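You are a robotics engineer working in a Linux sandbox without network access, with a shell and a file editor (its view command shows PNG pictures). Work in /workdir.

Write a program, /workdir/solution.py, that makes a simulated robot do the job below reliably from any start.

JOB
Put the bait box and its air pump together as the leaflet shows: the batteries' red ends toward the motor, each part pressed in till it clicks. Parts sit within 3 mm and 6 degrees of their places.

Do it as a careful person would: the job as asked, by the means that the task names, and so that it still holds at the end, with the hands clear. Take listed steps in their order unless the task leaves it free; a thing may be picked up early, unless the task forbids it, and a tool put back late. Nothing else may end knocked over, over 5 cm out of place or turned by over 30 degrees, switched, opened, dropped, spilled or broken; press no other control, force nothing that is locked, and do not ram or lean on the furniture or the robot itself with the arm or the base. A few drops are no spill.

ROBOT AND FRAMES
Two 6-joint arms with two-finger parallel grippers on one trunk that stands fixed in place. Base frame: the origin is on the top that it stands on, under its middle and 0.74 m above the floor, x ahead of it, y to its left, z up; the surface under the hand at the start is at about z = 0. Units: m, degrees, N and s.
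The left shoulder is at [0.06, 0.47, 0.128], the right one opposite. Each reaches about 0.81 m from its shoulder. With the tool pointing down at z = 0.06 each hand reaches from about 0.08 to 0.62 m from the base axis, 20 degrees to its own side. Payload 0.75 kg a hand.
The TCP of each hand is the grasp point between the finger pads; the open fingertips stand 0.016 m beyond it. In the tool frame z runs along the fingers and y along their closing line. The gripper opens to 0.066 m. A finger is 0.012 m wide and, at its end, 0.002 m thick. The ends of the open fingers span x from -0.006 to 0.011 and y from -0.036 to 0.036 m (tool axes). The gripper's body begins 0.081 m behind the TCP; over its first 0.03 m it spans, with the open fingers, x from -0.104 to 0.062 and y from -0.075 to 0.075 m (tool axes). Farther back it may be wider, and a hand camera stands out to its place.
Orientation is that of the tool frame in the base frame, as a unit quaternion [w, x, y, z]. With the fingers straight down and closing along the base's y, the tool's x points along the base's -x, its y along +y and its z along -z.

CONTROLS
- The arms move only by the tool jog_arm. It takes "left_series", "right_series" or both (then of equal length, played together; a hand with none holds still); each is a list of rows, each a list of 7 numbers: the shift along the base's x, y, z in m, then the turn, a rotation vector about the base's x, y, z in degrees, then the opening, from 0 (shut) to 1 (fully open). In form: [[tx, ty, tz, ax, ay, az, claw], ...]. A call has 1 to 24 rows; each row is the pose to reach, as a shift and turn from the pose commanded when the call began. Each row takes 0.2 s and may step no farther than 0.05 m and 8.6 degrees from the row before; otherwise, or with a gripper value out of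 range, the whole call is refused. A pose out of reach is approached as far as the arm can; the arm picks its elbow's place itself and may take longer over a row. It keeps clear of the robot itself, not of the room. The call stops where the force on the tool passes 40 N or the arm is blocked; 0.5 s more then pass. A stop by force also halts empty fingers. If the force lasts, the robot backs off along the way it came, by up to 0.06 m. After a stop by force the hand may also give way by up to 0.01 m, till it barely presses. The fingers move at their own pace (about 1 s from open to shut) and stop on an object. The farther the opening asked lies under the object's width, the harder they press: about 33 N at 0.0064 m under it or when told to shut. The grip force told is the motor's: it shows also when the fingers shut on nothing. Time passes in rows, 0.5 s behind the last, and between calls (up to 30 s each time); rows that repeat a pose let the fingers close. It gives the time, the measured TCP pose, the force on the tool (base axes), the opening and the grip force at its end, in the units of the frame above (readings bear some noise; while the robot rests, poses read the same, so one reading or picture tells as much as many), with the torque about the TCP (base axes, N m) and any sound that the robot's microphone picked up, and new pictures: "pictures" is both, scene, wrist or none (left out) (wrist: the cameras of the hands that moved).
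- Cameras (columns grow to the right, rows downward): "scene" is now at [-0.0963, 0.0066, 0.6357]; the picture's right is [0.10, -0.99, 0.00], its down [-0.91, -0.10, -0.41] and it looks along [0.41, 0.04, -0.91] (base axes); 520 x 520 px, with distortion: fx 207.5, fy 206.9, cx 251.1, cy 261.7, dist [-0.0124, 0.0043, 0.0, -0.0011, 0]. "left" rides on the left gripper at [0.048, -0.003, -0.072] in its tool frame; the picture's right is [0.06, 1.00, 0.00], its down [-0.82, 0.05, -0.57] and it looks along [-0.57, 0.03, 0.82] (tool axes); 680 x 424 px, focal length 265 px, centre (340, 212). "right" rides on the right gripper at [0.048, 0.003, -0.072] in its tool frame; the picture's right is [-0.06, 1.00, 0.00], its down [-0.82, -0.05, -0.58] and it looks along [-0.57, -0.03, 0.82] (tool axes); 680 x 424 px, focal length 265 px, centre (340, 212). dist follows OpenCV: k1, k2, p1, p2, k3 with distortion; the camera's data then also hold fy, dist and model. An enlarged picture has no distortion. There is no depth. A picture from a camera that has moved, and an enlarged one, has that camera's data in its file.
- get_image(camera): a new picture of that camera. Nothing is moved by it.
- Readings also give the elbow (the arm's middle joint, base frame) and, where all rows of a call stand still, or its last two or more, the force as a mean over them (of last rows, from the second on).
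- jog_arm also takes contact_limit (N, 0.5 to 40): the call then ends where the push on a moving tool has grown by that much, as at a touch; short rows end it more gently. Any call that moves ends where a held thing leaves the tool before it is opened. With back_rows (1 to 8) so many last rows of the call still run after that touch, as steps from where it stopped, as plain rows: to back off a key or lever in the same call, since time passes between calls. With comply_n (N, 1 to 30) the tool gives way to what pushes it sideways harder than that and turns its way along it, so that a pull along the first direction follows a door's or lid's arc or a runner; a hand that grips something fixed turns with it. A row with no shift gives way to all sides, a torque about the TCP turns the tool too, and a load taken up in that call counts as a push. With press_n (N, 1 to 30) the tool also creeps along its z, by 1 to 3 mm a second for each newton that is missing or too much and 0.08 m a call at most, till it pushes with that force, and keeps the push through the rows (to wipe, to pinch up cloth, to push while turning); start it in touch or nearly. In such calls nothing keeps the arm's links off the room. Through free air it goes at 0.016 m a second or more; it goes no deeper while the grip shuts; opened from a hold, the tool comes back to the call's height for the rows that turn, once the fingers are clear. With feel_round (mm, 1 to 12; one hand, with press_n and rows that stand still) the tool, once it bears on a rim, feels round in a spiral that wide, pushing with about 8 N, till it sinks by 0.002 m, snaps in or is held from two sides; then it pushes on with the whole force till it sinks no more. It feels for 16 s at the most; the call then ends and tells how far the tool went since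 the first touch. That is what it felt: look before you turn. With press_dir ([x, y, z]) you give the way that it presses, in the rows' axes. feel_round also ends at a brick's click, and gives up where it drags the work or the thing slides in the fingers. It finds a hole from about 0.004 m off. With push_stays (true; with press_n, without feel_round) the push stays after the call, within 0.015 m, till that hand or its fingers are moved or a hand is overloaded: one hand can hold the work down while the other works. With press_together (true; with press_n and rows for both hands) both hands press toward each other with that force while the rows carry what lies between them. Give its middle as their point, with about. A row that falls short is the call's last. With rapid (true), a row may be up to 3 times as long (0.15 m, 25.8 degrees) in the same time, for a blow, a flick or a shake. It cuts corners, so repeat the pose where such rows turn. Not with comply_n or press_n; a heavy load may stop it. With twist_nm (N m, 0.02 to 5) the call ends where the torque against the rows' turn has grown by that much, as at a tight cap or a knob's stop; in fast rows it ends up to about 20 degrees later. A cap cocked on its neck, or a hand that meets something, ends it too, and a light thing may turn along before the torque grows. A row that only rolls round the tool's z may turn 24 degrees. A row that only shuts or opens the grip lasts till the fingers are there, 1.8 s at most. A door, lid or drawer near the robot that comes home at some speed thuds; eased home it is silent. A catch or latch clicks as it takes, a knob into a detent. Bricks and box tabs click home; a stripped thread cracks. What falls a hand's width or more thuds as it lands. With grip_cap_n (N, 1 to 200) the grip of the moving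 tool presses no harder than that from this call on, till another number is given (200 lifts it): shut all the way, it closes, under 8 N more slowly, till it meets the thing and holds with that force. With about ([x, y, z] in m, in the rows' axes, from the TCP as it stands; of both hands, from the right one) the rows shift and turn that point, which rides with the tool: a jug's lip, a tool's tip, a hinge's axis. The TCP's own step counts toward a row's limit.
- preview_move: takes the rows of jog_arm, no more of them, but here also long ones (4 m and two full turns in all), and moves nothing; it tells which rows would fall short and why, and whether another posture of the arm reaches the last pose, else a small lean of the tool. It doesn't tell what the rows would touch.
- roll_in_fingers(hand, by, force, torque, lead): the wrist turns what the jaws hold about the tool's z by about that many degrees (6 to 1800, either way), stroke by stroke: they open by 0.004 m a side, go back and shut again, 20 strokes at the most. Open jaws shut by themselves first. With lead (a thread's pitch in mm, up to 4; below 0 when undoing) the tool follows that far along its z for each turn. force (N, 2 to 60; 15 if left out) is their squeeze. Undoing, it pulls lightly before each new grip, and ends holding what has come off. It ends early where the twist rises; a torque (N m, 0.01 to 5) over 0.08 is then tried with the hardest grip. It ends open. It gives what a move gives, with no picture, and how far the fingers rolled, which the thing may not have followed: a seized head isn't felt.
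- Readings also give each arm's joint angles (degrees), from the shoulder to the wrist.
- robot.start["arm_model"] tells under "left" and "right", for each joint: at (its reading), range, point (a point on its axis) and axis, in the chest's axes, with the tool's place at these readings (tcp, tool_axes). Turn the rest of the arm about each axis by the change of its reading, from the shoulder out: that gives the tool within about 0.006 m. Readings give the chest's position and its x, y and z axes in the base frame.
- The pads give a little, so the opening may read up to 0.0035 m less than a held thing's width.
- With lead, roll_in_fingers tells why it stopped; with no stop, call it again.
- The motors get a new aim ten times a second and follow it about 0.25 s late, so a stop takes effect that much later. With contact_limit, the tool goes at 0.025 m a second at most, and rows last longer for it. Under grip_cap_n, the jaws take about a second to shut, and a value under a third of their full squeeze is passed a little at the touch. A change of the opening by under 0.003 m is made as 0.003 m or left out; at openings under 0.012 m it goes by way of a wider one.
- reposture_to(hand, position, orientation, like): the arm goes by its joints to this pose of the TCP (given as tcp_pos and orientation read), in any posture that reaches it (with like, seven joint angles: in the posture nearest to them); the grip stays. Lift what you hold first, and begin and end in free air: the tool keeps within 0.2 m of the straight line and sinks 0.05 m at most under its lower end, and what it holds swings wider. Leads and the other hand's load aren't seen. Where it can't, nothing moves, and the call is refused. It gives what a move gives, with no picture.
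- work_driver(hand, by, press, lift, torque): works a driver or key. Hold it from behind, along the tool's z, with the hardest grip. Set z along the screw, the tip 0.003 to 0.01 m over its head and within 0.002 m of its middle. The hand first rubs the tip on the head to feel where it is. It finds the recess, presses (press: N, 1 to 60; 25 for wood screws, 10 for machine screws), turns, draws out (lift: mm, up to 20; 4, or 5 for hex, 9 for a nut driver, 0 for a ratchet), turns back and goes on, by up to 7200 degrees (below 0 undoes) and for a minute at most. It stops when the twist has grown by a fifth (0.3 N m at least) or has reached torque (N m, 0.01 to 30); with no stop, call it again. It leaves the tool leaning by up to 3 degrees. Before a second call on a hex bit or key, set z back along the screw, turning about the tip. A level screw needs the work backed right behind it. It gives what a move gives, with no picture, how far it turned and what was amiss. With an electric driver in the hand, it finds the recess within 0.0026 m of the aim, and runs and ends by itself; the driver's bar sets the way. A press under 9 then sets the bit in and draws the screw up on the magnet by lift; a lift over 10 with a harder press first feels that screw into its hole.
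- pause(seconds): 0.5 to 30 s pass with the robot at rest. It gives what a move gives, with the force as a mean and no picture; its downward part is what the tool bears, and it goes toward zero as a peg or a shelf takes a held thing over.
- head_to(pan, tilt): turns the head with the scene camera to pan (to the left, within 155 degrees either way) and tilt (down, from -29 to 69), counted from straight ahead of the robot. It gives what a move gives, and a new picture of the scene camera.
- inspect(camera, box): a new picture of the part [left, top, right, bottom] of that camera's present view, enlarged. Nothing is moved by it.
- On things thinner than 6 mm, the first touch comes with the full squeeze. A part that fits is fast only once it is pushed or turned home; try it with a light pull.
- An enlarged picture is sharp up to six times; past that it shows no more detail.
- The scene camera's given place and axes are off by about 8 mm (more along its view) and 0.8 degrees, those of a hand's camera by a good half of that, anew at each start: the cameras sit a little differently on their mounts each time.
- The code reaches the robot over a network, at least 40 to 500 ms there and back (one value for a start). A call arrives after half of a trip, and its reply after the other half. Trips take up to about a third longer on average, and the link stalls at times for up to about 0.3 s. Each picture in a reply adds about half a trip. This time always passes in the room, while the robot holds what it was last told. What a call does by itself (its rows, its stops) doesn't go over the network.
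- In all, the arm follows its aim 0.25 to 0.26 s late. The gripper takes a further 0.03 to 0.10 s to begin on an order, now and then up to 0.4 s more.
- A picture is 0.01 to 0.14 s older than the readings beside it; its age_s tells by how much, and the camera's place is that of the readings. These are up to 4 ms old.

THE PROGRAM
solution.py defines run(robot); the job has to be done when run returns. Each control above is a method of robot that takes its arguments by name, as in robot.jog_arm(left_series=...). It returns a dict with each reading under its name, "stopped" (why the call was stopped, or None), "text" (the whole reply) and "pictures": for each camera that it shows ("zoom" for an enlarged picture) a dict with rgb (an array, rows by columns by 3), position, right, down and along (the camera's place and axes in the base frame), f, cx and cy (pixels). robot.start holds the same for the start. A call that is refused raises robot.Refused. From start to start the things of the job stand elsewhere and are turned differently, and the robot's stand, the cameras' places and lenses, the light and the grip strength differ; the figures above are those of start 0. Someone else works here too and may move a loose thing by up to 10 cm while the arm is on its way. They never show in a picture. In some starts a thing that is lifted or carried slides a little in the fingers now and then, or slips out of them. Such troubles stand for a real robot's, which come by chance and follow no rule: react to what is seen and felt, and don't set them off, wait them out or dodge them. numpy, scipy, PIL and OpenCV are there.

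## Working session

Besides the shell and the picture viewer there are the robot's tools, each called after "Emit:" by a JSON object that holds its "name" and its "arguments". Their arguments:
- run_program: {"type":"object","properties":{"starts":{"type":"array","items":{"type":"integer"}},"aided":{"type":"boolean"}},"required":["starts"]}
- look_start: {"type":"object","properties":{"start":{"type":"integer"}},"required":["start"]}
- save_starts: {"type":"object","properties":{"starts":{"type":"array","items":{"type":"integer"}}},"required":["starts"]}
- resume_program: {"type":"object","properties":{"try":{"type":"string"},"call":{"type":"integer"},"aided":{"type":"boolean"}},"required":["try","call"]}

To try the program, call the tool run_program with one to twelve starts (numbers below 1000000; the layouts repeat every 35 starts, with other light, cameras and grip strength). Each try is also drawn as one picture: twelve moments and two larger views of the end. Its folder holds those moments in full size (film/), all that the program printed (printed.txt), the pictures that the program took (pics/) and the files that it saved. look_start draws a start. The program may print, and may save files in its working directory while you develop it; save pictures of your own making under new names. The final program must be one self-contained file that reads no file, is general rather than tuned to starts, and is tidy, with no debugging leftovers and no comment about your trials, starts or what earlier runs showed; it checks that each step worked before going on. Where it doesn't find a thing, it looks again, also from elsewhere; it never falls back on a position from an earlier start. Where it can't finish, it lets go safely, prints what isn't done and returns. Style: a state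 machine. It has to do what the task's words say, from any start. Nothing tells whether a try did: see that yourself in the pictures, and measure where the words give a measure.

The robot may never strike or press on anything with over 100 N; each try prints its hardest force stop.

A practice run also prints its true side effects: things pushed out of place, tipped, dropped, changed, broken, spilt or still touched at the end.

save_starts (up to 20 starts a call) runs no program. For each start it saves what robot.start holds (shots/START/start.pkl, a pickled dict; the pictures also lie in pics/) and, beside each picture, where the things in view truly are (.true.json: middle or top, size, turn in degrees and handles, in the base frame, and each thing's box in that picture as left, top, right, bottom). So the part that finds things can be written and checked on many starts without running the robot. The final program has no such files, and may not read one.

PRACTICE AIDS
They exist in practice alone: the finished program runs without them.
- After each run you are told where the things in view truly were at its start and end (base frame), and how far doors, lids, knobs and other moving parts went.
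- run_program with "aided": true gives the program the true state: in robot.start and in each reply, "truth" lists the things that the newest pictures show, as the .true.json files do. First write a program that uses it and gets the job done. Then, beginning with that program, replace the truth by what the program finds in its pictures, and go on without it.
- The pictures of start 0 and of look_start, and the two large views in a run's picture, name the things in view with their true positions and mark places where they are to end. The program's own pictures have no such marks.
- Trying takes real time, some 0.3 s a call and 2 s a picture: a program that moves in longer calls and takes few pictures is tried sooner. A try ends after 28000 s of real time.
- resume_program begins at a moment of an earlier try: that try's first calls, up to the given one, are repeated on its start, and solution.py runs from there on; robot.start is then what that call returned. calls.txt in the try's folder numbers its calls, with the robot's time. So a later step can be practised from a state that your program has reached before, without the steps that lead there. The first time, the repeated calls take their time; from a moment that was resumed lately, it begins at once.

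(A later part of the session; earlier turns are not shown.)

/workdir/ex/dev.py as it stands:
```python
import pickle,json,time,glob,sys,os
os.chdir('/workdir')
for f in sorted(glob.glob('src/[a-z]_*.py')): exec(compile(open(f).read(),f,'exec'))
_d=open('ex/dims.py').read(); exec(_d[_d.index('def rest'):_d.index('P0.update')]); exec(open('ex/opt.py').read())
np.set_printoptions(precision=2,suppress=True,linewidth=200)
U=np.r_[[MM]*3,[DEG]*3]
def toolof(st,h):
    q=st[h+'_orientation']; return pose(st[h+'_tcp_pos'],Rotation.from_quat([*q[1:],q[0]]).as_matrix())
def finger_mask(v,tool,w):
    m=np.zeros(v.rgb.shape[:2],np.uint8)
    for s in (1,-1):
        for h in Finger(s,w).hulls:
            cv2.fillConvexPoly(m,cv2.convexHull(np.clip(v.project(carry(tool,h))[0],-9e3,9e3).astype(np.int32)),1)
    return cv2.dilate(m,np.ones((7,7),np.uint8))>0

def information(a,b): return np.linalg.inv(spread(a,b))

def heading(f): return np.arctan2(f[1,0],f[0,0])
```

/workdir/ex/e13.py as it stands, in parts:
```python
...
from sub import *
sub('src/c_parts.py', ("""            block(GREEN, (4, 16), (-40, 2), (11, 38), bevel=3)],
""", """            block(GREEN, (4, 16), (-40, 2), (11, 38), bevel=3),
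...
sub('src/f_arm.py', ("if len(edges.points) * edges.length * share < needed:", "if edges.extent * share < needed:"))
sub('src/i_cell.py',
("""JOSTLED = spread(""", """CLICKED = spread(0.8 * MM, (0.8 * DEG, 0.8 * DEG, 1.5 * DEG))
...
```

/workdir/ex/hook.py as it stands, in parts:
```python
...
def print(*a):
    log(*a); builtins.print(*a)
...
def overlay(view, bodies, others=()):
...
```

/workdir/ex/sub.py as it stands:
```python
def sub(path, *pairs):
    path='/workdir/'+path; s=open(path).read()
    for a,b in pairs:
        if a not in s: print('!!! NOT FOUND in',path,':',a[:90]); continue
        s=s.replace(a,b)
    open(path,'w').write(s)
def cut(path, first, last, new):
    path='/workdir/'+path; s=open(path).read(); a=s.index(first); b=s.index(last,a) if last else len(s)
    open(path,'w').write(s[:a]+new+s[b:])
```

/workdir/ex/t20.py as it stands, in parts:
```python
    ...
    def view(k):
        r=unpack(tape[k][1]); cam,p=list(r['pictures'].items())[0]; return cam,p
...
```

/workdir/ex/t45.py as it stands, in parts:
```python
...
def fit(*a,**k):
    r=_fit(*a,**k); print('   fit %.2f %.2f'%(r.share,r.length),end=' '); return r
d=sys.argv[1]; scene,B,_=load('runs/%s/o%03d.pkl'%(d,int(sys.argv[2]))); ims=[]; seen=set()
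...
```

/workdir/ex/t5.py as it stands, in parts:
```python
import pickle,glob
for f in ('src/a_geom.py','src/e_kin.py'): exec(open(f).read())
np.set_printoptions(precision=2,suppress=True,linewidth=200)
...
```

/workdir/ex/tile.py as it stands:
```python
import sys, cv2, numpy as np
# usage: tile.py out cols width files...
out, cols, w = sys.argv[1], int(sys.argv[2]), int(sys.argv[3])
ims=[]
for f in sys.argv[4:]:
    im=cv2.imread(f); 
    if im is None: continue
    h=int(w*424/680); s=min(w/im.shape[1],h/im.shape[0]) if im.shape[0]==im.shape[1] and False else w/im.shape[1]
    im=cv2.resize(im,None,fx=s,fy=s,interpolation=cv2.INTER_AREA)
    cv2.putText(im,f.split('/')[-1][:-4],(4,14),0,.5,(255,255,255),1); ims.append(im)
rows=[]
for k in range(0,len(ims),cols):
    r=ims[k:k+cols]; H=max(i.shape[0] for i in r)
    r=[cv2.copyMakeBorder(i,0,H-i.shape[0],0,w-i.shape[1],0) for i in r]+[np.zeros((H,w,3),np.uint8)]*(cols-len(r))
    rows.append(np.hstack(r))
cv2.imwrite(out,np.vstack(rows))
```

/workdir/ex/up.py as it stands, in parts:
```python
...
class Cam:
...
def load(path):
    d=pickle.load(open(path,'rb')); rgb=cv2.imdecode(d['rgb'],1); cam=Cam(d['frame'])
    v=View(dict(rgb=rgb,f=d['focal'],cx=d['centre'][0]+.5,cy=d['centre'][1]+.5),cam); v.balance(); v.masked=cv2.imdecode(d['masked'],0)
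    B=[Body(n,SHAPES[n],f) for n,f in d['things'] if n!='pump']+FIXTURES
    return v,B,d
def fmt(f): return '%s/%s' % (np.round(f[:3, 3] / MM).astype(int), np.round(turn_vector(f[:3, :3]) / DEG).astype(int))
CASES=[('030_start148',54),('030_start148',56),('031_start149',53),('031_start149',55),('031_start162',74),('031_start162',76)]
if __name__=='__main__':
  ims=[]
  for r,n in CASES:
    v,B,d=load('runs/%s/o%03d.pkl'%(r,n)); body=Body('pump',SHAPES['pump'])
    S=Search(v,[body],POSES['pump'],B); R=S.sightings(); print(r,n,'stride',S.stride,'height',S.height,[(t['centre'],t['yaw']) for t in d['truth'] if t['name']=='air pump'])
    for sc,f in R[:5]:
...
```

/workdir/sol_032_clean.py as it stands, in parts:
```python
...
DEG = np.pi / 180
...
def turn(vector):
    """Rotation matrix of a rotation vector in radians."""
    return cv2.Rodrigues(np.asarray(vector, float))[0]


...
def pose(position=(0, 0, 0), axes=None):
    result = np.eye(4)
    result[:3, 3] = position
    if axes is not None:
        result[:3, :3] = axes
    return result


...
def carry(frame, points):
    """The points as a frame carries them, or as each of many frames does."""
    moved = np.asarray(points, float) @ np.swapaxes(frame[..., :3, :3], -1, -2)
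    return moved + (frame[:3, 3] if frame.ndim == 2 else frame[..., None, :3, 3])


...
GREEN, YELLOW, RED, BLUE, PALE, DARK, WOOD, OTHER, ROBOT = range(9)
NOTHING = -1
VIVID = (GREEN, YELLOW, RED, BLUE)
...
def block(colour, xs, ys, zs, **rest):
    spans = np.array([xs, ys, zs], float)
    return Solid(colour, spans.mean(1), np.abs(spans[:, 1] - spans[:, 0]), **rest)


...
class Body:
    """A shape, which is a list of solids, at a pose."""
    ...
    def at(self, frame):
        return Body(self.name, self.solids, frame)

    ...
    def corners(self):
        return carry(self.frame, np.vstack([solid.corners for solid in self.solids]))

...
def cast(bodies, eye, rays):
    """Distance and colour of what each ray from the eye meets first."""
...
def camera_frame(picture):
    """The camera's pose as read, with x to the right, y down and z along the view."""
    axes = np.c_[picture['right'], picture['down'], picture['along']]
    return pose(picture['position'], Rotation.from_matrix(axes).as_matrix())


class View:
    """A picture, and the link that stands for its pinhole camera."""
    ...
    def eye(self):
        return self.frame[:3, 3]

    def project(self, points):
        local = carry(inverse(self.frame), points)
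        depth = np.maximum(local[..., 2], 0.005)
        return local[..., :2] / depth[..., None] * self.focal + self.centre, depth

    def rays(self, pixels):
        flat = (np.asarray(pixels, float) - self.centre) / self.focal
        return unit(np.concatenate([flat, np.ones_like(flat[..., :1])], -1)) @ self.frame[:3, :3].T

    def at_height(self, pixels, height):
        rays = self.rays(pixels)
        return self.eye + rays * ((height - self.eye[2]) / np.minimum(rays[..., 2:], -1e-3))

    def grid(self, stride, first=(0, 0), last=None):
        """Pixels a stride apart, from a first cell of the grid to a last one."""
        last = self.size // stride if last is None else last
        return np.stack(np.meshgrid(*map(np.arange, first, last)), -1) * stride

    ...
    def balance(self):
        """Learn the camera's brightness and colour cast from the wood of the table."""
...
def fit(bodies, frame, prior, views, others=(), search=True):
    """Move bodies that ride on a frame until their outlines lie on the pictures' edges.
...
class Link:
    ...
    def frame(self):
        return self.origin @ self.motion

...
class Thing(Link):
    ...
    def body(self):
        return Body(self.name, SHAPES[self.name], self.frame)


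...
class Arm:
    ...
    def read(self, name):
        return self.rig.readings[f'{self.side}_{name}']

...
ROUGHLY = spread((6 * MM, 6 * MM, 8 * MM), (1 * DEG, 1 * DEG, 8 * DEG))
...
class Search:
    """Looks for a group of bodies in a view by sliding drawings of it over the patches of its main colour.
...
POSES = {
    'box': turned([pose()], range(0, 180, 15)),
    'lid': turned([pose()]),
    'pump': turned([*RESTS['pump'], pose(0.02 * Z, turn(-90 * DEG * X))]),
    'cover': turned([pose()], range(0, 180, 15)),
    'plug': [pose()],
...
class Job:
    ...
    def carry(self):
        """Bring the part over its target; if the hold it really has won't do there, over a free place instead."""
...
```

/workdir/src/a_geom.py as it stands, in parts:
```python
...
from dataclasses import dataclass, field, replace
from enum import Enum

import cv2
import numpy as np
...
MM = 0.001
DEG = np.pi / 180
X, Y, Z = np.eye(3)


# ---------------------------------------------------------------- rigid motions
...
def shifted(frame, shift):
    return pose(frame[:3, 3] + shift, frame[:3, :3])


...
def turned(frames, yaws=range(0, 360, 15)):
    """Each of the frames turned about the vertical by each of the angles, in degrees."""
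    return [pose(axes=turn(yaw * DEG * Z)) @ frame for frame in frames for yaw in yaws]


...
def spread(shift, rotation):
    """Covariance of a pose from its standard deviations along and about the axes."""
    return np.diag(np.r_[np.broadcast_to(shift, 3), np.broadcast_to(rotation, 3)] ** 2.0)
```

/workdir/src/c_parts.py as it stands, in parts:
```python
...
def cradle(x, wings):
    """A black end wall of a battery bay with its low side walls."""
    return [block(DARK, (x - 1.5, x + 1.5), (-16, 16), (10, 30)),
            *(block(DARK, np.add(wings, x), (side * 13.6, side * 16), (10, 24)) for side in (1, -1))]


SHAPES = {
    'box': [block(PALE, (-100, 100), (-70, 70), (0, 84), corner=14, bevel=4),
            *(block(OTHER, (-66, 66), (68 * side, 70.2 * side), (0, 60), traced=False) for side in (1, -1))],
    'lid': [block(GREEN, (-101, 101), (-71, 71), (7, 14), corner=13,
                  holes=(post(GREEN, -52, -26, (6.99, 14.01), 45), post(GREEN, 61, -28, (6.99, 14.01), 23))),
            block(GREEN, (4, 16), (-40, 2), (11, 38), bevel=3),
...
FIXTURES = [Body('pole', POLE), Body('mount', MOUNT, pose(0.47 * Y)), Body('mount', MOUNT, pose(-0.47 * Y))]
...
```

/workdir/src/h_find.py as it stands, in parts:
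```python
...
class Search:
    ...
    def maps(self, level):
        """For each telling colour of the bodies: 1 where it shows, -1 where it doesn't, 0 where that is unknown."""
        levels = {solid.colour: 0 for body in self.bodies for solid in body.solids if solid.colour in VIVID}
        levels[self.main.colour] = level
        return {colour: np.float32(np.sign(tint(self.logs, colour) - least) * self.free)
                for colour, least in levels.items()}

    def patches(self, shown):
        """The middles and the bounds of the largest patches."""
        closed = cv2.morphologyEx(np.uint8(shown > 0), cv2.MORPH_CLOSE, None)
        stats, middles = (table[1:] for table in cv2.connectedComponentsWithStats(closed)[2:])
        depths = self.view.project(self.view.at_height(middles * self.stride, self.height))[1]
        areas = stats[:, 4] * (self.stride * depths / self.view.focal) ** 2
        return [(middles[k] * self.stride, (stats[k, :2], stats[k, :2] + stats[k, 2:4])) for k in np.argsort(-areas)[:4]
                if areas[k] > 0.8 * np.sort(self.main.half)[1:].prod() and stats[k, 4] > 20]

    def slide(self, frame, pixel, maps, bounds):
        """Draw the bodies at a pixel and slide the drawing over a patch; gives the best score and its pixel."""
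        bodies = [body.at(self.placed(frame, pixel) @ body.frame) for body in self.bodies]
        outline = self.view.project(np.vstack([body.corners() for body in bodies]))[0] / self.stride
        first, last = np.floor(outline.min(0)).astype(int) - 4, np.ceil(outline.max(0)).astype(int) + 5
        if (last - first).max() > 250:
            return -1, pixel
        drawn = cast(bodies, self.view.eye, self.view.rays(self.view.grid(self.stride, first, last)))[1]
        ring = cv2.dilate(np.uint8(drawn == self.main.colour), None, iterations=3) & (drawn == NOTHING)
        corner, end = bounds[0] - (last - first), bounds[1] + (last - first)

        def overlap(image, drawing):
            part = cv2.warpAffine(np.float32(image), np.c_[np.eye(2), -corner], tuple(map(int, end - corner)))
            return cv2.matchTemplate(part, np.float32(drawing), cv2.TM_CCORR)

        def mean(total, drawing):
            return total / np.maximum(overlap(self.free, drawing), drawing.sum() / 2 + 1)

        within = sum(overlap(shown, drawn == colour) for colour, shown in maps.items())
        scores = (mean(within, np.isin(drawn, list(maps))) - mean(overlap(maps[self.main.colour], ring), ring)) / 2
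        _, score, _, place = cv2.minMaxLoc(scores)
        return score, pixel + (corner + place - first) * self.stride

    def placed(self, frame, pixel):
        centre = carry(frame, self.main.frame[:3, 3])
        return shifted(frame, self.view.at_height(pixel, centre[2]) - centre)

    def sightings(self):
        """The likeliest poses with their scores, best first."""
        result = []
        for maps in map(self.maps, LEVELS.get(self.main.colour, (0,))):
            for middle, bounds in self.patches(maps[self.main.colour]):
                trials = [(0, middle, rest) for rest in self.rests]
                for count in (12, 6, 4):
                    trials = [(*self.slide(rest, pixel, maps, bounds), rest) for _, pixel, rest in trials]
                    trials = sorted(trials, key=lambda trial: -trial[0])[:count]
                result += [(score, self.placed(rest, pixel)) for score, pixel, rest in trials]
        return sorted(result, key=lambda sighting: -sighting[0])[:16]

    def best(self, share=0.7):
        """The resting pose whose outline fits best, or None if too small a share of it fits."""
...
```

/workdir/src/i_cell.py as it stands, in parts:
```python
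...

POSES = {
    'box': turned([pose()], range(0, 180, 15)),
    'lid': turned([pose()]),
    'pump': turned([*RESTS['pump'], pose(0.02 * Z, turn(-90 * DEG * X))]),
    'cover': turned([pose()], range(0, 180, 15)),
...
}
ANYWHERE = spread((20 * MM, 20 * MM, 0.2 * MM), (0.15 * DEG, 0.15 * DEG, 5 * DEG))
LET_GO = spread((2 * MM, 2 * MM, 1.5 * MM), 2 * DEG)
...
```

```bash
cd /workdir && python3 - <<'EOF'
exec(open('ex/sub.py').read())
cut('src/h_find.py','    def patches(self, shown):','    def placed(self',
'''    def patches(self, shown):
        """The middles and the masks of the largest patches."""
        closed = cv2.morphologyEx(np.uint8(shown > 0), cv2.MORPH_CLOSE, None)
        _, labels, stats, middles = cv2.connectedComponentsWithStats(closed)
        depths = self.view.project(self.view.at_height(middles * self.stride, self.height))[1]
        areas = stats[:, 4] * (self.stride * depths / self.view.focal) ** 2
        return [(middles[k] * self.stride, np.uint8(labels == k)) for k in 1 + np.argsort(-areas[1:])[:4]
                if areas[k] > 0.8 * np.sort(self.main.half)[1:].prod() and stats[k, 4] > 20]

    def slide(self, frame, pixel, maps, patch):
        """Draw the bodies at a pixel and slide the drawing over a patch; gives the best score, its pixel and the frame.

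        The colours have to agree within the drawing and to end at its rim, and it should cover all of a vivid patch.
        """
        bodies = [body.at(self.placed(frame, pixel) @ body.frame) for body in self.bodies]
        outline = self.view.project(np.vstack([body.corners() for body in bodies]))[0] / self.stride
        first, last = np.floor(outline.min(0)).astype(int) - 4, np.ceil(outline.max(0)).astype(int) + 5
        if (last - first).max() > 250:
            return -1, pixel, frame
        drawn = cast(bodies, self.view.eye, self.view.rays(self.view.grid(self.stride, first, last)))[1]
        ring = cv2.dilate(np.uint8(drawn == self.main.colour), None, iterations=3) & (drawn == NOTHING)
        corner, size = np.reshape(cv2.boundingRect(patch), (2, 2)) + np.outer((-1, 2), last - first)

        def overlap(image, drawing):
            part = cv2.warpAffine(np.float32(image), np.c_[np.eye(2), -corner], tuple(map(int, size)))
            return cv2.matchTemplate(part, np.float32(drawing), cv2.TM_CCORR)

        def mean(total, drawing):
            return total / np.maximum(overlap(self.free, drawing), drawing.sum() / 2 + 1)

        within = sum(overlap(shown, drawn == colour) for colour, shown in maps.items())
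        scores = (mean(within, np.isin(drawn, list(maps))) - mean(overlap(maps[self.main.colour], ring), ring)) / 2
        if self.main.colour in VIVID:
            scores -= (1 - overlap(patch, drawn != NOTHING) / patch.sum()) / 3
        _, score, _, place = cv2.minMaxLoc(scores)
        return score, pixel + (corner + place - first) * self.stride, frame

''')
sub('src/h_find.py',
('''            for middle, bounds in self.patches(maps[self.main.colour]):
                trials = [(0, middle, rest) for rest in self.rests]
                for count in (12, 6, 4):
                    trials = [(*self.slide(rest, pixel, maps, bounds), rest) for _, pixel, rest in trials]
                    trials = sorted(trials, key=lambda trial: -trial[0])[:count]
''','''            for middle, patch in self.patches(maps[self.main.colour]):
                trials = [(0, middle, rest) for rest in self.rests]
                for count, yaws in ((16, [0]), (8, [0]), (4, [0, 5, -5])):
                    trials = [max((self.slide(frame, pixel, maps, patch) for frame in turned([rest], yaws)), key=FIRST)
                              for _, pixel, rest in trials]
                    trials = sorted(trials, key=FIRST, reverse=True)[:count]
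'''),
("return sorted(result, key=lambda sighting: -sighting[0])[:16]","return sorted(result, key=FIRST, reverse=True)[:16]"))
sub('src/a_geom.py',("from enum import Enum\n","from enum import Enum\nfrom operator import itemgetter\n"),("X, Y, Z = np.eye(3)\n","X, Y, Z = np.eye(3)\nFIRST = itemgetter(0)\n"))
EOF
python3 ex/up.py
```

```text
030_start148 54 stride 2 height 0.005 [([0.11, -0.169, 0.028], -173.0)]
   0.64 [  34 -239   20]/[67 73 73] share 0.51 len 0.15 [  39 -241   15]/[65 74 76]
   0.64 [  84 -232   20]/[-64 -77  77] share 0.57 len 0.18 [  83 -235   12]/[-65 -76  75]
   0.62 [  78 -235   20]/[-67 -73  73] share 0.56 len 0.18 [  83 -235   12]/[-65 -76  75]
   0.61 [  -9 -160   20]/[90  4  4] share 0.61 len 0.18 [ -10 -165   12]/[88  6  5]
030_start148 56 stride 2 height 0.005 [([0.11, -0.169, 0.028], -173.0)]
   0.65 [ 107 -145   20]/[ -11  122 -122] share 0.40 len 0.28 [ 110 -149   14]/[  -8  122 -126]
   0.61 [ -10 -160   20]/[90  4  4] share 0.75 len 0.16 [ -10 -164   13]/[88  6  5]
   0.60 [  15 -124   20]/[-76  58 -58] share 0.35 len 0.16 [  24 -124    6]/[-73  64 -62]
   0.59 [  -6 -203   20]/[-90  -4   4] share 0.52 len 0.11 [  -3 -209    8]/[-91  -5   6]
031_start149 53 stride 2 height 0.005 [([0.116, -0.247, 0.028], 172.0)]
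   0.80 [ 119 -244    0]/[  0   0 170] share 0.79 len 0.40 [ 121 -246   -2]/[  0   0 172]
   0.73 [ 119 -244    0]/[  0   0 175] share 0.78 len 0.39 [ 121 -246   -2]/[  0   0 172]
   0.63 [ 121 -223   20]/[ -11 -122  122] share 0.55 len 0.27 [ 122 -223   20]/[  -8 -120  126]
   0.62 [ 115 -221   20]/[  -5 -125  125] share 0.52 len 0.25 [ 122 -224   18]/[  -8 -120  126]
031_start149 55 stride 2 height 0.005 [([0.116, -0.247, 0.028], 172.0)]
   0.73 [ 120 -246    0]/[  0   0 175] share 0.79 len 0.70 [ 120 -245    0]/[  0   0 172]
   0.65 [ 122 -222   20]/[  -5 -125  125] share 0.54 len 0.39 [ 123 -224   18]/[  -6 -119  125]
   0.59 [   5 -205   20]/[90 -8 -8] share 0.52 len 0.17 [   6 -211   12]/[89 -6 -7]
   0.57 [ 119 -259   20]/[  0 127 127] share 0.37 len 0.25 [ 120 -267   14]/[  8 125 124]
031_start162 74 stride 2 height 0.005 [([0.136, -0.163, 0.028], 128.0)]
   0.85 [ 140 -160    0]/[  0   0 130] share 0.72 len 0.73 [ 141 -160    1]/[ -1  -1 129]
   0.75 [ 123 -173   20]/[45 98 98] share 0.55 len 0.39 [ 129 -176    4]/[46 96 99]
   0.70 [ 155 -150   20]/[-49 -94  94] share 0.41 len 0.27 [ 161 -153    2]/[-49 -96  93]
   0.62 [ 155 -148   20]/[-45 -98  98] share 0.42 len 0.28 [ 161 -153    3]/[-49 -96  93]
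031_start162 76 stride 2 height 0.005 [([0.136, -0.163, 0.028], 128.0)]
   0.86 [ 141 -161    0]/[  0   0 130] share 0.74 len 0.74 [ 141 -160    0]/[ -1  -1 129]
   0.74 [ 124 -174   20]/[45 98 98] share 0.54 len 0.39 [ 129 -176    5]/[45 96 99]
   0.56 [ 80 -52  20]/[ 84 -39 -39] share 0.46 len 0.16 [ 85 -54  12]/[ 86 -41 -40]
   0.55 [ 87 -51  20]/[ 82 -43 -43] share 0.45 len 0.16 [ 86 -55  12]/[ 86 -41 -40]
```

```bash
cd /workdir && cat > ex/up3.py <<'EOF'
exec(open('ex/up.py').read().split("if __name__")[0])
ims=[]
for r,n in CASES:
    v,B,d=load('runs/%s/o%03d.pkl'%(r,n)); body=Body('pump',SHAPES['pump'])
    t=[t for t in d['truth'] if t['name']=='air pump'][0]
    f=pose(np.array(t['centre'])*[1,1,0],turn(t['yaw']*DEG*Z))
    res=fit([body.at(f)],f,np.linalg.inv(ROUGHLY),[v],B)
    S=Search(v,[body],POSES['pump'],B); maps=S.maps(0); P=S.patches(maps[YELLOW])
    pix=v.project(carry(res.frame,S.main.frame[:3,3]))[0]
    print(r,n,'%.2f %.2f'%(res.share,res.length),[p.sum() for _,p in P],[np.round(S.slide(pose(axes=turn((t['yaw']+a)*DEG*Z)),pix,maps,P[0][1])[0],2) for a in (-7,0,7)], np.round(S.slide(pose(axes=turn((t['yaw']+7)*DEG*Z)),P[0][0],maps,P[0][1])[0],2))
    c=v.project(np.array(t['centre']))[0].astype(int)
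    def crop(im):
        return cv2.resize(cv2.warpAffine(im,np.float32([[1,0,130-c[0]],[0,1,130-c[1]]]),(260,260)),(600,600))
    ims.append(crop(overlay(v,[body.at(res.frame)],B)))
cv2.imwrite('v/a.png',np.vstack([np.hstack(ims[k:k+3]) for k in (0,3)])[...,::-1])
EOF
python3 ex/up3.py
```

```text
030_start148 54 0.81 0.75 [np.uint64(1186)] [np.float64(0.39), np.float64(0.87), np.float64(0.48)] 0.48
030_start148 56 0.82 0.72 [np.uint64(1373)] [np.float64(0.33), np.float64(0.89), np.float64(0.48)] 0.48
031_start149 53 0.79 0.40 [np.uint64(791)] [np.float64(0.58), np.float64(0.92), np.float64(0.46)] 0.47
031_start149 55 0.79 0.70 [np.uint64(1686)] [np.float64(0.44), np.float64(0.93), np.float64(0.52)] 0.54
031_start162 74 0.72 0.73 [np.uint64(1274)] [np.float64(0.38), np.float64(0.86), np.float64(0.48)] 0.5
031_start162 76 0.73 0.72 [np.uint64(1455)] [np.float64(0.39), np.float64(0.85), np.float64(0.47)] 0.48
```

View /workdir/v/a.png

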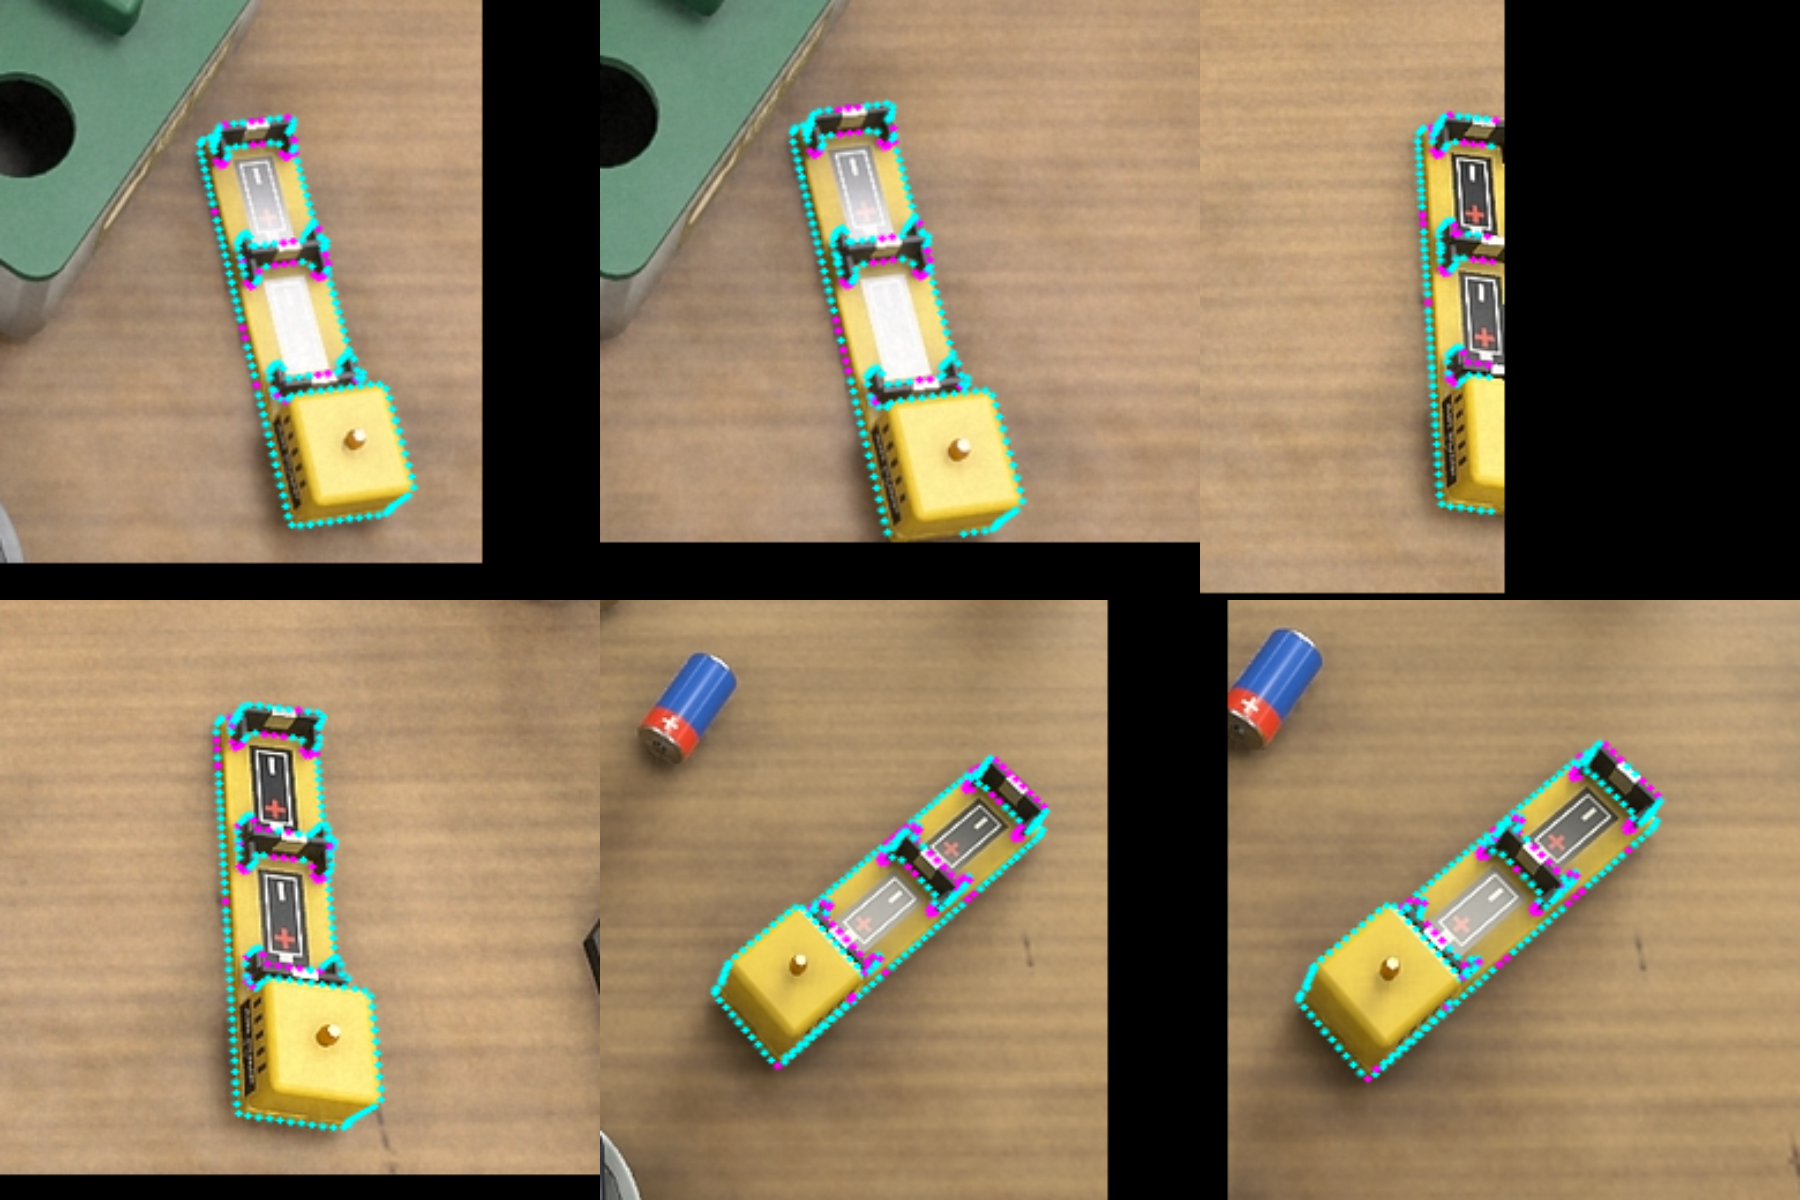

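```bash
cd /workdir && grep -n "^== \|look" runs/031_start158/log.txt | sed -n '60,110p' | cut -c1-170
```

```text
120:  look 46 scene: pump 0.94/623 d0.4,0.1 x1
121:  look 47 scene: pump 0.94/628 d0.2,0.1 x0
122:  look 48 right: pump 0.89/563 d0.4,0.2 x0
125:  look 49 scene: pump 0.93/564 d0.2,0.1 x0
126:  look 50 right: pump 0.91/345 d0.3,0.2 x0
127:== CARRY pump right call 153 t 202 
128:== SET_DOWN pump right call 156 t 212 
129:  look 51 scene: pump 0.86/775 d1.5,0.4 x0
130:  look 52 right: pump 0.94/381 d0.8,0.3 x1
140:  look 53 scene: pump 0.88/852 d1.2,0.2 x0
141:  look 54 right: pump 0.92/736 d0.7,0.2 x0
143:== CHOOSE pump right call 172 t 228 
144:== TAKE pump right call 172 t 228 
146:  look 55 scene: pump 0.87/840 d1.0,0.1 x0
147:  look 56 right: pump 0.90/373 d0.7,0.1 x0
148:  look 57 scene: pump 0.86/798 d0.9,0.1 x0
149:  look 58 right: pump 0.87/348 d0.6,0.1 x0
152:  look 59 scene: pump 0.90/741 d1.1,0.2 x0
153:  look 60 right: pump 0.83/259 d0.9,0.4 x1
154:== CARRY pump right call 187 t 247 
155:  look 61 scene: box 1.00/198 d2.7,0.0 x0; lid 0.99/700 d0.7,0.1 x0; pump 0.93/646 d2.3,1.8 x1; batt 1.00/61 d0.2,0.0 x0
156:  look 62 right: lid 0.96/169 d1.2,0.2 x1; pump 0.78/253 d0.5,0.1 x0; batt 1.00/72 d0.6,0.1 x0
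158:== INSERT pump right call 191 t 252 
160:  look 63 scene: box 0.99/197 d2.5,0.0 x0; lid 0.99/691 d0.9,0.0 x0; pump 0.93/675 d1.4,0.2 x2; batt 0.98/186 d0.3,0.0 x0
161:  look 64 right: lid 0.99/203 d0.1,0.1 x0; pump 0.83/266 d0.1,0.1 x0; batt 0.94/64 d0.3,0.0 x0
171:  look 65 scene: box 0.99/194 d2.5,0.1 x0; lid 0.99/757 d0.9,0.0 x0; pump 0.92/628 d1.8,0.4 x0; batt 0.96/159 d0.4,0.0 x0
172:  look 66 right: lid 0.97/156 d0.3,0.1 x0; pump 0.83/269 d0.3,0.2 x0; batt 0.89/68 d0.4,0.1 x0
174:== INSERT pump right call 213 t 274 
175:== PUSH pump right call 213 t 274 
191:== CHECK pump right call 230 t 295 
192:  look 67 scene: box 1.00/199 d2.6,0.0 x0; lid 0.99/791 d0.9,0.0 x0; pump 0.92/646 d1.2,0.6 x0; batt 0.97/189 d0.3,0.0 x0
193:  look 68 right: lid 0.99/302 d0.4,0.1 x0; pump 0.94/396 d0.2,0.2 x0; batt 1.00/112 d0.5,0.1 x0; pipe 0.98/224 d0.7,0.0 x0
196:== CHOOSE pump right call 232 t 295 
197:== TAKE battery left call 232 t 295 
199:  look 69 left: box 1.00/104 d1.7,0.2 x1; batt 0.92/191 d0.8,0.1 x1
200:  look 70 scene: lid 1.00/92 d0.8,0.0 x0
201:  look 71 left: box 1.00/78 d1.3,0.1 x1; batt 0.98/202 d0.3,0.0 x0
202:  look 72 scene: lid 1.00/98 d0.6,0.0 x0
205:  look 73 left: box 1.00/90 d0.2,0.0 x0; batt 0.96/148 d1.0,0.2 x0
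206:  look 74 scene: lid 1.00/70 d0.4,0.0 x0
207:== CARRY battery left call 251 t 325 
208:  look 75 left: lid 1.00/284 d1.4,0.1 x1; pump 0.77/192 d1.2,0.2 x1; cove 1.00/56 d0.2,0.0 x0; batt 0.96/192 d0.3,0.0 x0; batt 0.94/171 d0.3,0.3 x0
209:  look 76 scene: box 0.96/191 d2.2,0.0 x0; lid 0.99/782 d0.9,0.0 x0; pump 0.92/683 d0.6,0.2 x0; batt 0.95/188 d0.2,0.0 x0; batt 1.00/93 d0.5,0.2 x0
211:== INSERT battery left call 257 t 340 
213:  look 77 left: lid 0.98/265 d0.5,0.1 x0; pump 0.90/198 d0.9,0.2 x1; batt 0.94/188 d0.2,0.1 x0; batt 0.97/169 d0.1,0.1 x0
214:  look 78 scene: box 0.99/192 d1.7,0.0 x0; lid 0.99/743 d1.0,0.0 x0; pump 0.92/585 d0.4,0.1 x0; batt 0.97/189 d0.2,0.0 x0; batt 1.00/64 d0.3,0.1 x0
226:  look 79 left: lid 1.00/267 d0.4,0.2 x0; pump 0.78/194 d0.1,0.1 x0; batt 0.93/156 d0.4,0.0 x0; batt 0.83/154 d0.5,0.4 x0
227:  look 80 scene: box 0.96/186 d1.1,0.1 x0; lid 0.99/721 d0.9,0.0 x0; pump 0.92/508 d0.2,0.0 x0; batt 0.97/189 d0.2,0.0 x0; batt 0.89/76 d0.4,0.1 x0
229:== INSERT battery left call 280 t 363 
230:== PUSH battery left call 280 t 363 
243:== CHECK battery left call 294 t 380 
```

```bash
cd /workdir && python3 ex/tile.py v/a.png 2 900 runs/031_start158/o054.jpg runs/031_start158/o056.jpg runs/031_start158/o068.jpg runs/031_start158/o075.jpg
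```

```text
(no output)
```

View /workdir/v/a.png

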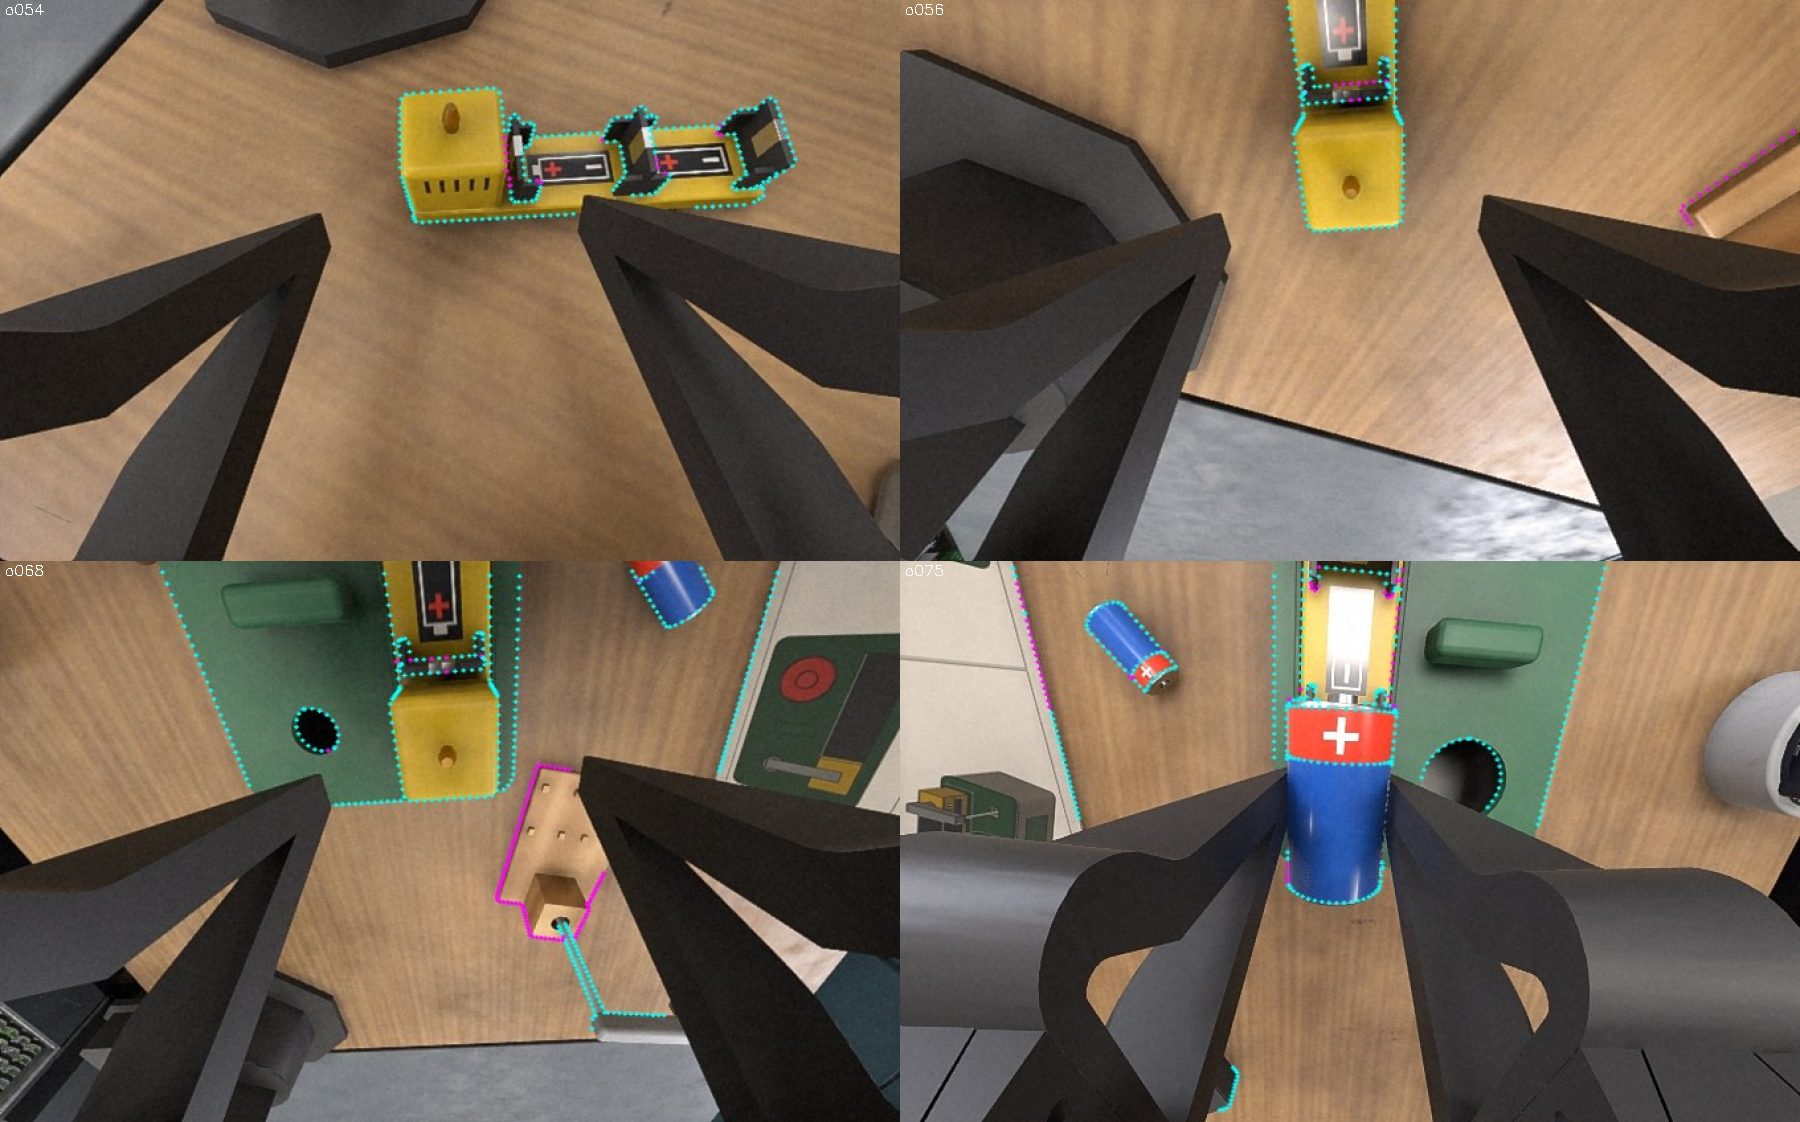

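```bash
cd /workdir && python3 - <<'EOF'
exec(open('ex/sub.py').read())
sub('src/h_find.py',
('''                for count, yaws in ((16, [0]), (8, [0]), (4, [0, 5, -5])):
                    trials = [max((self.slide(frame, pixel, maps, patch) for frame in turned([rest], yaws)), key=FIRST)
                              for _, pixel, rest in trials]
                    trials = sorted(trials, key=FIRST, reverse=True)[:count]
''','''                for count in (12, 6, 4):
                    trials = [(*self.slide(rest, pixel, maps, patch), rest) for _, pixel, rest in trials]
                    trials = sorted(trials, key=lambda trial: -trial[0])[:count]
'''),
("return sorted(result, key=FIRST, reverse=True)[:16]","return sorted(result, key=lambda sighting: -sighting[0])[:16]"),
("gives the best score, its pixel and the frame.","gives the best score and its pixel."),
("return -1, pixel, frame","return -1, pixel"),("* self.stride, frame\n","* self.stride\n"))
sub('src/a_geom.py',("from operator import itemgetter\n",""),("FIRST = itemgetter(0)\n",""))
sub('src/c_parts.py',('''    """A black end wall of a battery bay with its low side walls."""
    return [block(DARK, (x - 1.5, x + 1.5), (-16, 16), (10, 30)),
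''','''    """A black end wall of a battery bay with its contact and its low side walls."""
    return [block(DARK, (x - 1.5, x + 1.5), (-16, 16), (10, 30)),
            block(OTHER, (x - 1.7, x + 1.7), (-5, 5), (18, 30.2), traced=False),
'''))
sub('src/i_cell.py',("turn(-90 * DEG * X))]),","turn(-90 * DEG * X))], range(0, 360, 6)),"),
('''ANYWHERE = spread''','''LEANING = {'pump': leaning('pump', range(-120, 121, 20), (0, 25, -25)),
           'lid': leaning('lid', range(-45, 46, 15), range(-30, 31, 15))}
ANYWHERE = spread'''),
('''POSES = {
''','''def leaning(name, rolls, pitches):
    """Poses in which a part is tilted by these angles and touches the table."""
    frames = [pose(axes=turn(pitch * DEG * Y) @ turn(roll * DEG * X)) for roll in rolls for pitch in pitches]
    return [shifted(frame, -Body(name, SHAPES[name], frame).corners()[:, 2].min() * Z) for frame in frames]


POSES = {
'''))
EOF
python3 ex/up.py; python3 ex/up3.py
cat > ex/lean.py <<'EOF'
exec(open('ex/up.py').read().split("if __name__")[0])
def raw(path):
    d=json.load(open(path+'.json')); d['rgb']=cv2.imread(path+'.png')[...,::-1].copy()
    v=View(d,Cam(camera_frame(d))); v.balance(); return v
ims=[]
for n in ('184_zoom','186_zoom','247_zoom','180_left','221_right','242_right'):
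    v=raw('runs/032_start25/pics/'+n); body=Body('pump',SHAPES['pump']); B=FIXTURES
    t0=time.time(); S=Search(v,[body],POSES['pump'],B); b=S.best(); print(n,'regular',b is not None and fmt(b),'%.1fs'%(time.time()-t0))
    for sc,f in S.sightings()[:2]:
        res=fit([body.at(f)],f,np.linalg.inv(ROUGHLY),[v],B); print('   r %.2f'%sc,fmt(f),'share %.2f len %.2f'%(res.share,res.length),fmt(res.frame))
    t0=time.time(); R=Search(v,[body],turned(LEANING['pump'],range(0,360,8)),B).sightings(); print('  %.1fs'%(time.time()-t0)); best=None
    for sc,f in R[:4]:
        res=fit([body.at(f)],f,np.linalg.inv(spread(6*MM,8*DEG)),[v],B); e=lambda f:np.round(Rotation.from_matrix(f[:3,:3]).as_euler('xyz',degrees=True))
        print('   l %.2f'%sc,e(f),'share %.2f len %.2f'%(res.share,res.length),(res.frame[:3,3]/MM).round(),e(res.frame))
        if best is None or res.share*res.length>best.share*best.length: best=res
    im=overlay(v,[body.at(best.frame)],B) if best else v.rgb
    ims.append(cv2.resize(im,(600,600)))
cv2.imwrite('v/a.png',np.vstack([np.hstack(ims[k:k+3]) for k in (0,3)])[...,::-1])
EOF
python3 ex/lean.py
```

```text
030_start148 54 stride 2 height 0.005 [([0.11, -0.169, 0.028], -173.0)]
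   0.82 [ 111 -169    0]/[   0    0 -174] share 0.84 len 0.76 [ 111 -168    1]/[   0    0 -173]
   0.66 [ 108 -148   20]/[  -7  124 -124] share 0.46 len 0.33 [ 109 -148   17]/[  -9  122 -127]
   0.64 [  80 -234   20]/[-66 -74  74] share 0.58 len 0.18 [  83 -235   13]/[-65 -76  75]
   0.62 [  85 -231   20]/[-63 -78  78] share 0.58 len 0.18 [  83 -235   13]/[-65 -76  75]
030_start148 56 stride 2 height 0.005 [([0.11, -0.169, 0.028], -173.0)]
   0.82 [ 111 -169    0]/[   0    0 -174] share 0.83 len 0.72 [ 111 -168    1]/[   0    0 -173]
   0.66 [ 109 -149   20]/[  -7  124 -124] share 0.43 len 0.29 [ 111 -149   12]/[  -8  121 -126]
   0.62 [ 105 -145   20]/[ -13  121 -121] share 0.41 len 0.28 [ 110 -149   15]/[  -8  122 -126]
   0.60 [  18 -123   20]/[-75  60 -60] share 0.35 len 0.16 [  24 -124    6]/[-73  64 -62]
031_start149 53 stride 2 height 0.005 [([0.116, -0.247, 0.028], 172.0)]
   0.80 [ 119 -244    0]/[  0   0 174] share 0.78 len 0.38 [ 121 -246   -2]/[  0   0 172]
   0.72 [ 119 -244    0]/[  0   0 168] share 0.80 len 0.39 [ 121 -246   -2]/[  0   0 172]
   0.64 [ 117 -222   20]/[  -7 -124  124] share 0.55 len 0.26 [ 122 -222   21]/[  -8 -119  127]
   0.60 [ 123 -221   20]/[ -13 -121  121] share 0.56 len 0.27 [ 122 -223   19]/[  -8 -119  127]
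031_start149 55 stride 2 height 0.005 [([0.116, -0.247, 0.028], 172.0)]
   0.80 [ 120 -244    0]/[  0   0 174] share 0.81 len 0.70 [ 120 -245    0]/[  0   0 172]
   0.66 [ 122 -222   20]/[  -7 -124  124] share 0.53 len 0.38 [ 122 -222   22]/[  -6 -118  126]
   0.64 [ 120 -246    0]/[  0   0 168] share 0.81 len 0.70 [ 120 -246   -1]/[  0   0 172]
   0.57 [ 119 -259   20]/[  0 127 127] share 0.40 len 0.26 [ 122 -270    7]/[  8 125 123]
031_start162 74 stride 2 height 0.005 [([0.136, -0.163, 0.028], 128.0)]
   0.72 [ 140 -160    0]/[  0   0 132] share 0.74 len 0.73 [ 141 -160    0]/[ -1  -1 129]
   0.72 [ 140 -160    0]/[  0   0 126] share 0.75 len 0.74 [ 142 -160    0]/[ -1  -1 129]
   0.71 [ 155 -150   20]/[-48 -95  95] share 0.47 len 0.30 [ 162 -152    2]/[-48 -97  94]
   0.66 [ 121 -172   20]/[48 95 95] share 0.53 len 0.38 [ 130 -176    3]/[46 96 99]
031_start162 76 stride 2 height 0.005 [([0.136, -0.163, 0.028], 128.0)]
   0.73 [ 141 -161    0]/[  0   0 132] share 0.75 len 0.73 [ 141 -160    0]/[ -1  -1 129]
   0.70 [ 141 -161    0]/[  0   0 126] share 0.76 len 0.74 [ 142 -161    0]/[ -1  -1 129]
   0.69 [ 156 -149   20]/[-48 -95  95] share 0.42 len 0.26 [ 164 -154   -3]/[-49 -96  94]
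   0.65 [ 122 -173   20]/[48 95 95] share 0.53 len 0.38 [ 130 -176    3]/[45 96 99]
030_start148 54 0.84 0.76 [np.uint64(1186)] [np.float64(0.39), np.float64(0.87), np.float64(0.48)] 0.48
030_start148 56 0.84 0.72 [np.uint64(1373)] [np.float64(0.33), np.float64(0.89), np.float64(0.48)] 0.48
031_start149 53 0.79 0.38 [np.uint64(791)] [np.float64(0.58), np.float64(0.91), np.float64(0.46)] 0.47
031_start149 55 0.80 0.69 [np.uint64(1686)] [np.float64(0.44), np.float64(0.93), np.float64(0.52)] 0.54
031_start162 74 0.74 0.72 [np.uint64(1274)] [np.float64(0.37), np.float64(0.86), np.float64(0.48)] 0.5
031_start162 76 0.75 0.74 [np.uint64(1455)] [np.float64(0.39), np.float64(0.85), np.float64(0.47)] 0.48
184_zoom regular False 5.4s
   r 0.63 [ 124 -234   20]/[ 30 110 110] share 0.52 len 0.31 [ 120 -230   29]/[ 29 109 109]
   r 0.58 [ 127 -218    0]/[  0   0 144] share 0.21 len 0.18 [ 126 -215   21]/[ -1   2 145]
  29.0s
   l 0.79 [ 60.  25. 152.] share 0.38 len 0.33 [ 128. -221.   39.] [ 59.  27. 152.]
   l 0.79 [ 40.   0. 144.] share 0.88 len 0.70 [ 122. -219.   29.] [ 53.  -0. 148.]
   l 0.77 [ 60. -25. 144.] share 0.59 len 0.28 [  96. -207.   46.] [ 78. -33. 143.]
   l 0.76 [ 40. -25. 144.] share 0.49 len 0.31 [  99. -202.   31.] [ 42. -29. 143.]
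186_zoom regular False 5.6s
   r 0.64 [ 122 -233   20]/[ 30 110 110] share 0.50 len 0.32 [ 121 -231   25]/[ 31 110 109]
   r 0.59 [ 129 -219    0]/[  0   0 144] share 0.19 len 0.18 [ 127 -216   18]/[ -2   1 143]
  28.5s
   l 0.79 [ 60.  25. 152.] share 0.39 len 0.35 [ 128. -222.   40.] [ 61.  26. 152.]
   l 0.76 [ 60. -25. 144.] share 0.50 len 0.30 [ 110. -213.   38.] [ 61. -14. 146.]
   l 0.76 [ 40. -25. 144.] share 0.50 len 0.31 [ 100. -202.   31.] [ 43. -29. 144.]
   l 0.75 [ 40.   0. 144.] share 0.91 len 0.76 [ 122. -219.   29.] [ 53.   0. 148.]
247_zoom regular False 3.8s
   r 0.64 [ 122 -233   20]/[ 30 110 110] share 0.52 len 0.33 [ 120 -230   28]/[ 30 109 109]
   r 0.59 [ 129 -219    0]/[  0   0 144] share 0.19 len 0.19 [ 126 -216   19]/[ -2   1 143]
  30.2s
   l 0.79 [ 60.  25. 152.] share 0.38 len 0.35 [ 128. -222.   41.] [ 61.  30. 153.]
   l 0.76 [ 60. -25. 144.] share 0.45 len 0.28 [ 109. -213.   38.] [ 62. -16. 146.]
   l 0.75 [ 40.   0. 144.] share 0.90 len 0.74 [ 122. -218.   29.] [ 53.  -0. 148.]
   l 0.75 [ 40. -25. 144.] share 0.49 len 0.31 [  99. -203.   32.] [ 46. -28. 144.]
180_left regular False 5.7s
   r 0.52 [ 124 -199   20]/[ 24 114 114] share 0.33 len 0.29 [ 128 -200   17]/[ 23 113 115]
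   r 0.51 [ 122 -190    0]/[  0   0 144] share 0.23 len 0.20 [ 126 -191   12]/[  1   1 145]
  77.2s
   l 0.77 [ 60.   0. 152.] share 0.81 len 0.80 [ 123. -200.   12.] [ 54.  -4. 149.]
   l 0.65 [ 40.   0. 144.] share 0.81 len 0.80 [ 123. -200.   12.] [ 53.  -4. 149.]
   l 0.61 [ 40.   0. 152.] share 0.81 len 0.81 [ 123. -200.   12.] [ 53.  -4. 149.]
   l 0.59 [ 20.   0. 144.] share 0.31 len 0.27 [ 124. -194.   15.] [ 22.  -7. 146.]
221_right regular False 4.2s
   r 0.68 [ 131 -224   20]/[ 35 107 107] share 0.55 len 0.37 [ 127 -226    9]/[ 33 111 107]
   r 0.66 [ 133 -226   20]/[ 30 110 110] share 0.55 len 0.37 [ 127 -226    9]/[ 33 111 107]
  30.2s
   l 0.68 [ 40.   0. 144.] share 0.79 len 0.72 [ 138. -219.    7.] [ 55.   4. 148.]
   l 0.65 [100.  25. 152.] share 0.46 len 0.33 [ 144. -224.   58.] [109.  27. 156.]
   l 0.65 [120.   0. 144.] share 0.43 len 0.32 [ 134. -225.   29.] [112.   0. 147.]
   l 0.65 [ 60.  -0. 144.] share 0.79 len 0.72 [ 138. -219.    8.] [ 55.   4. 148.]
242_right regular False 0.0s
  0.1s
```

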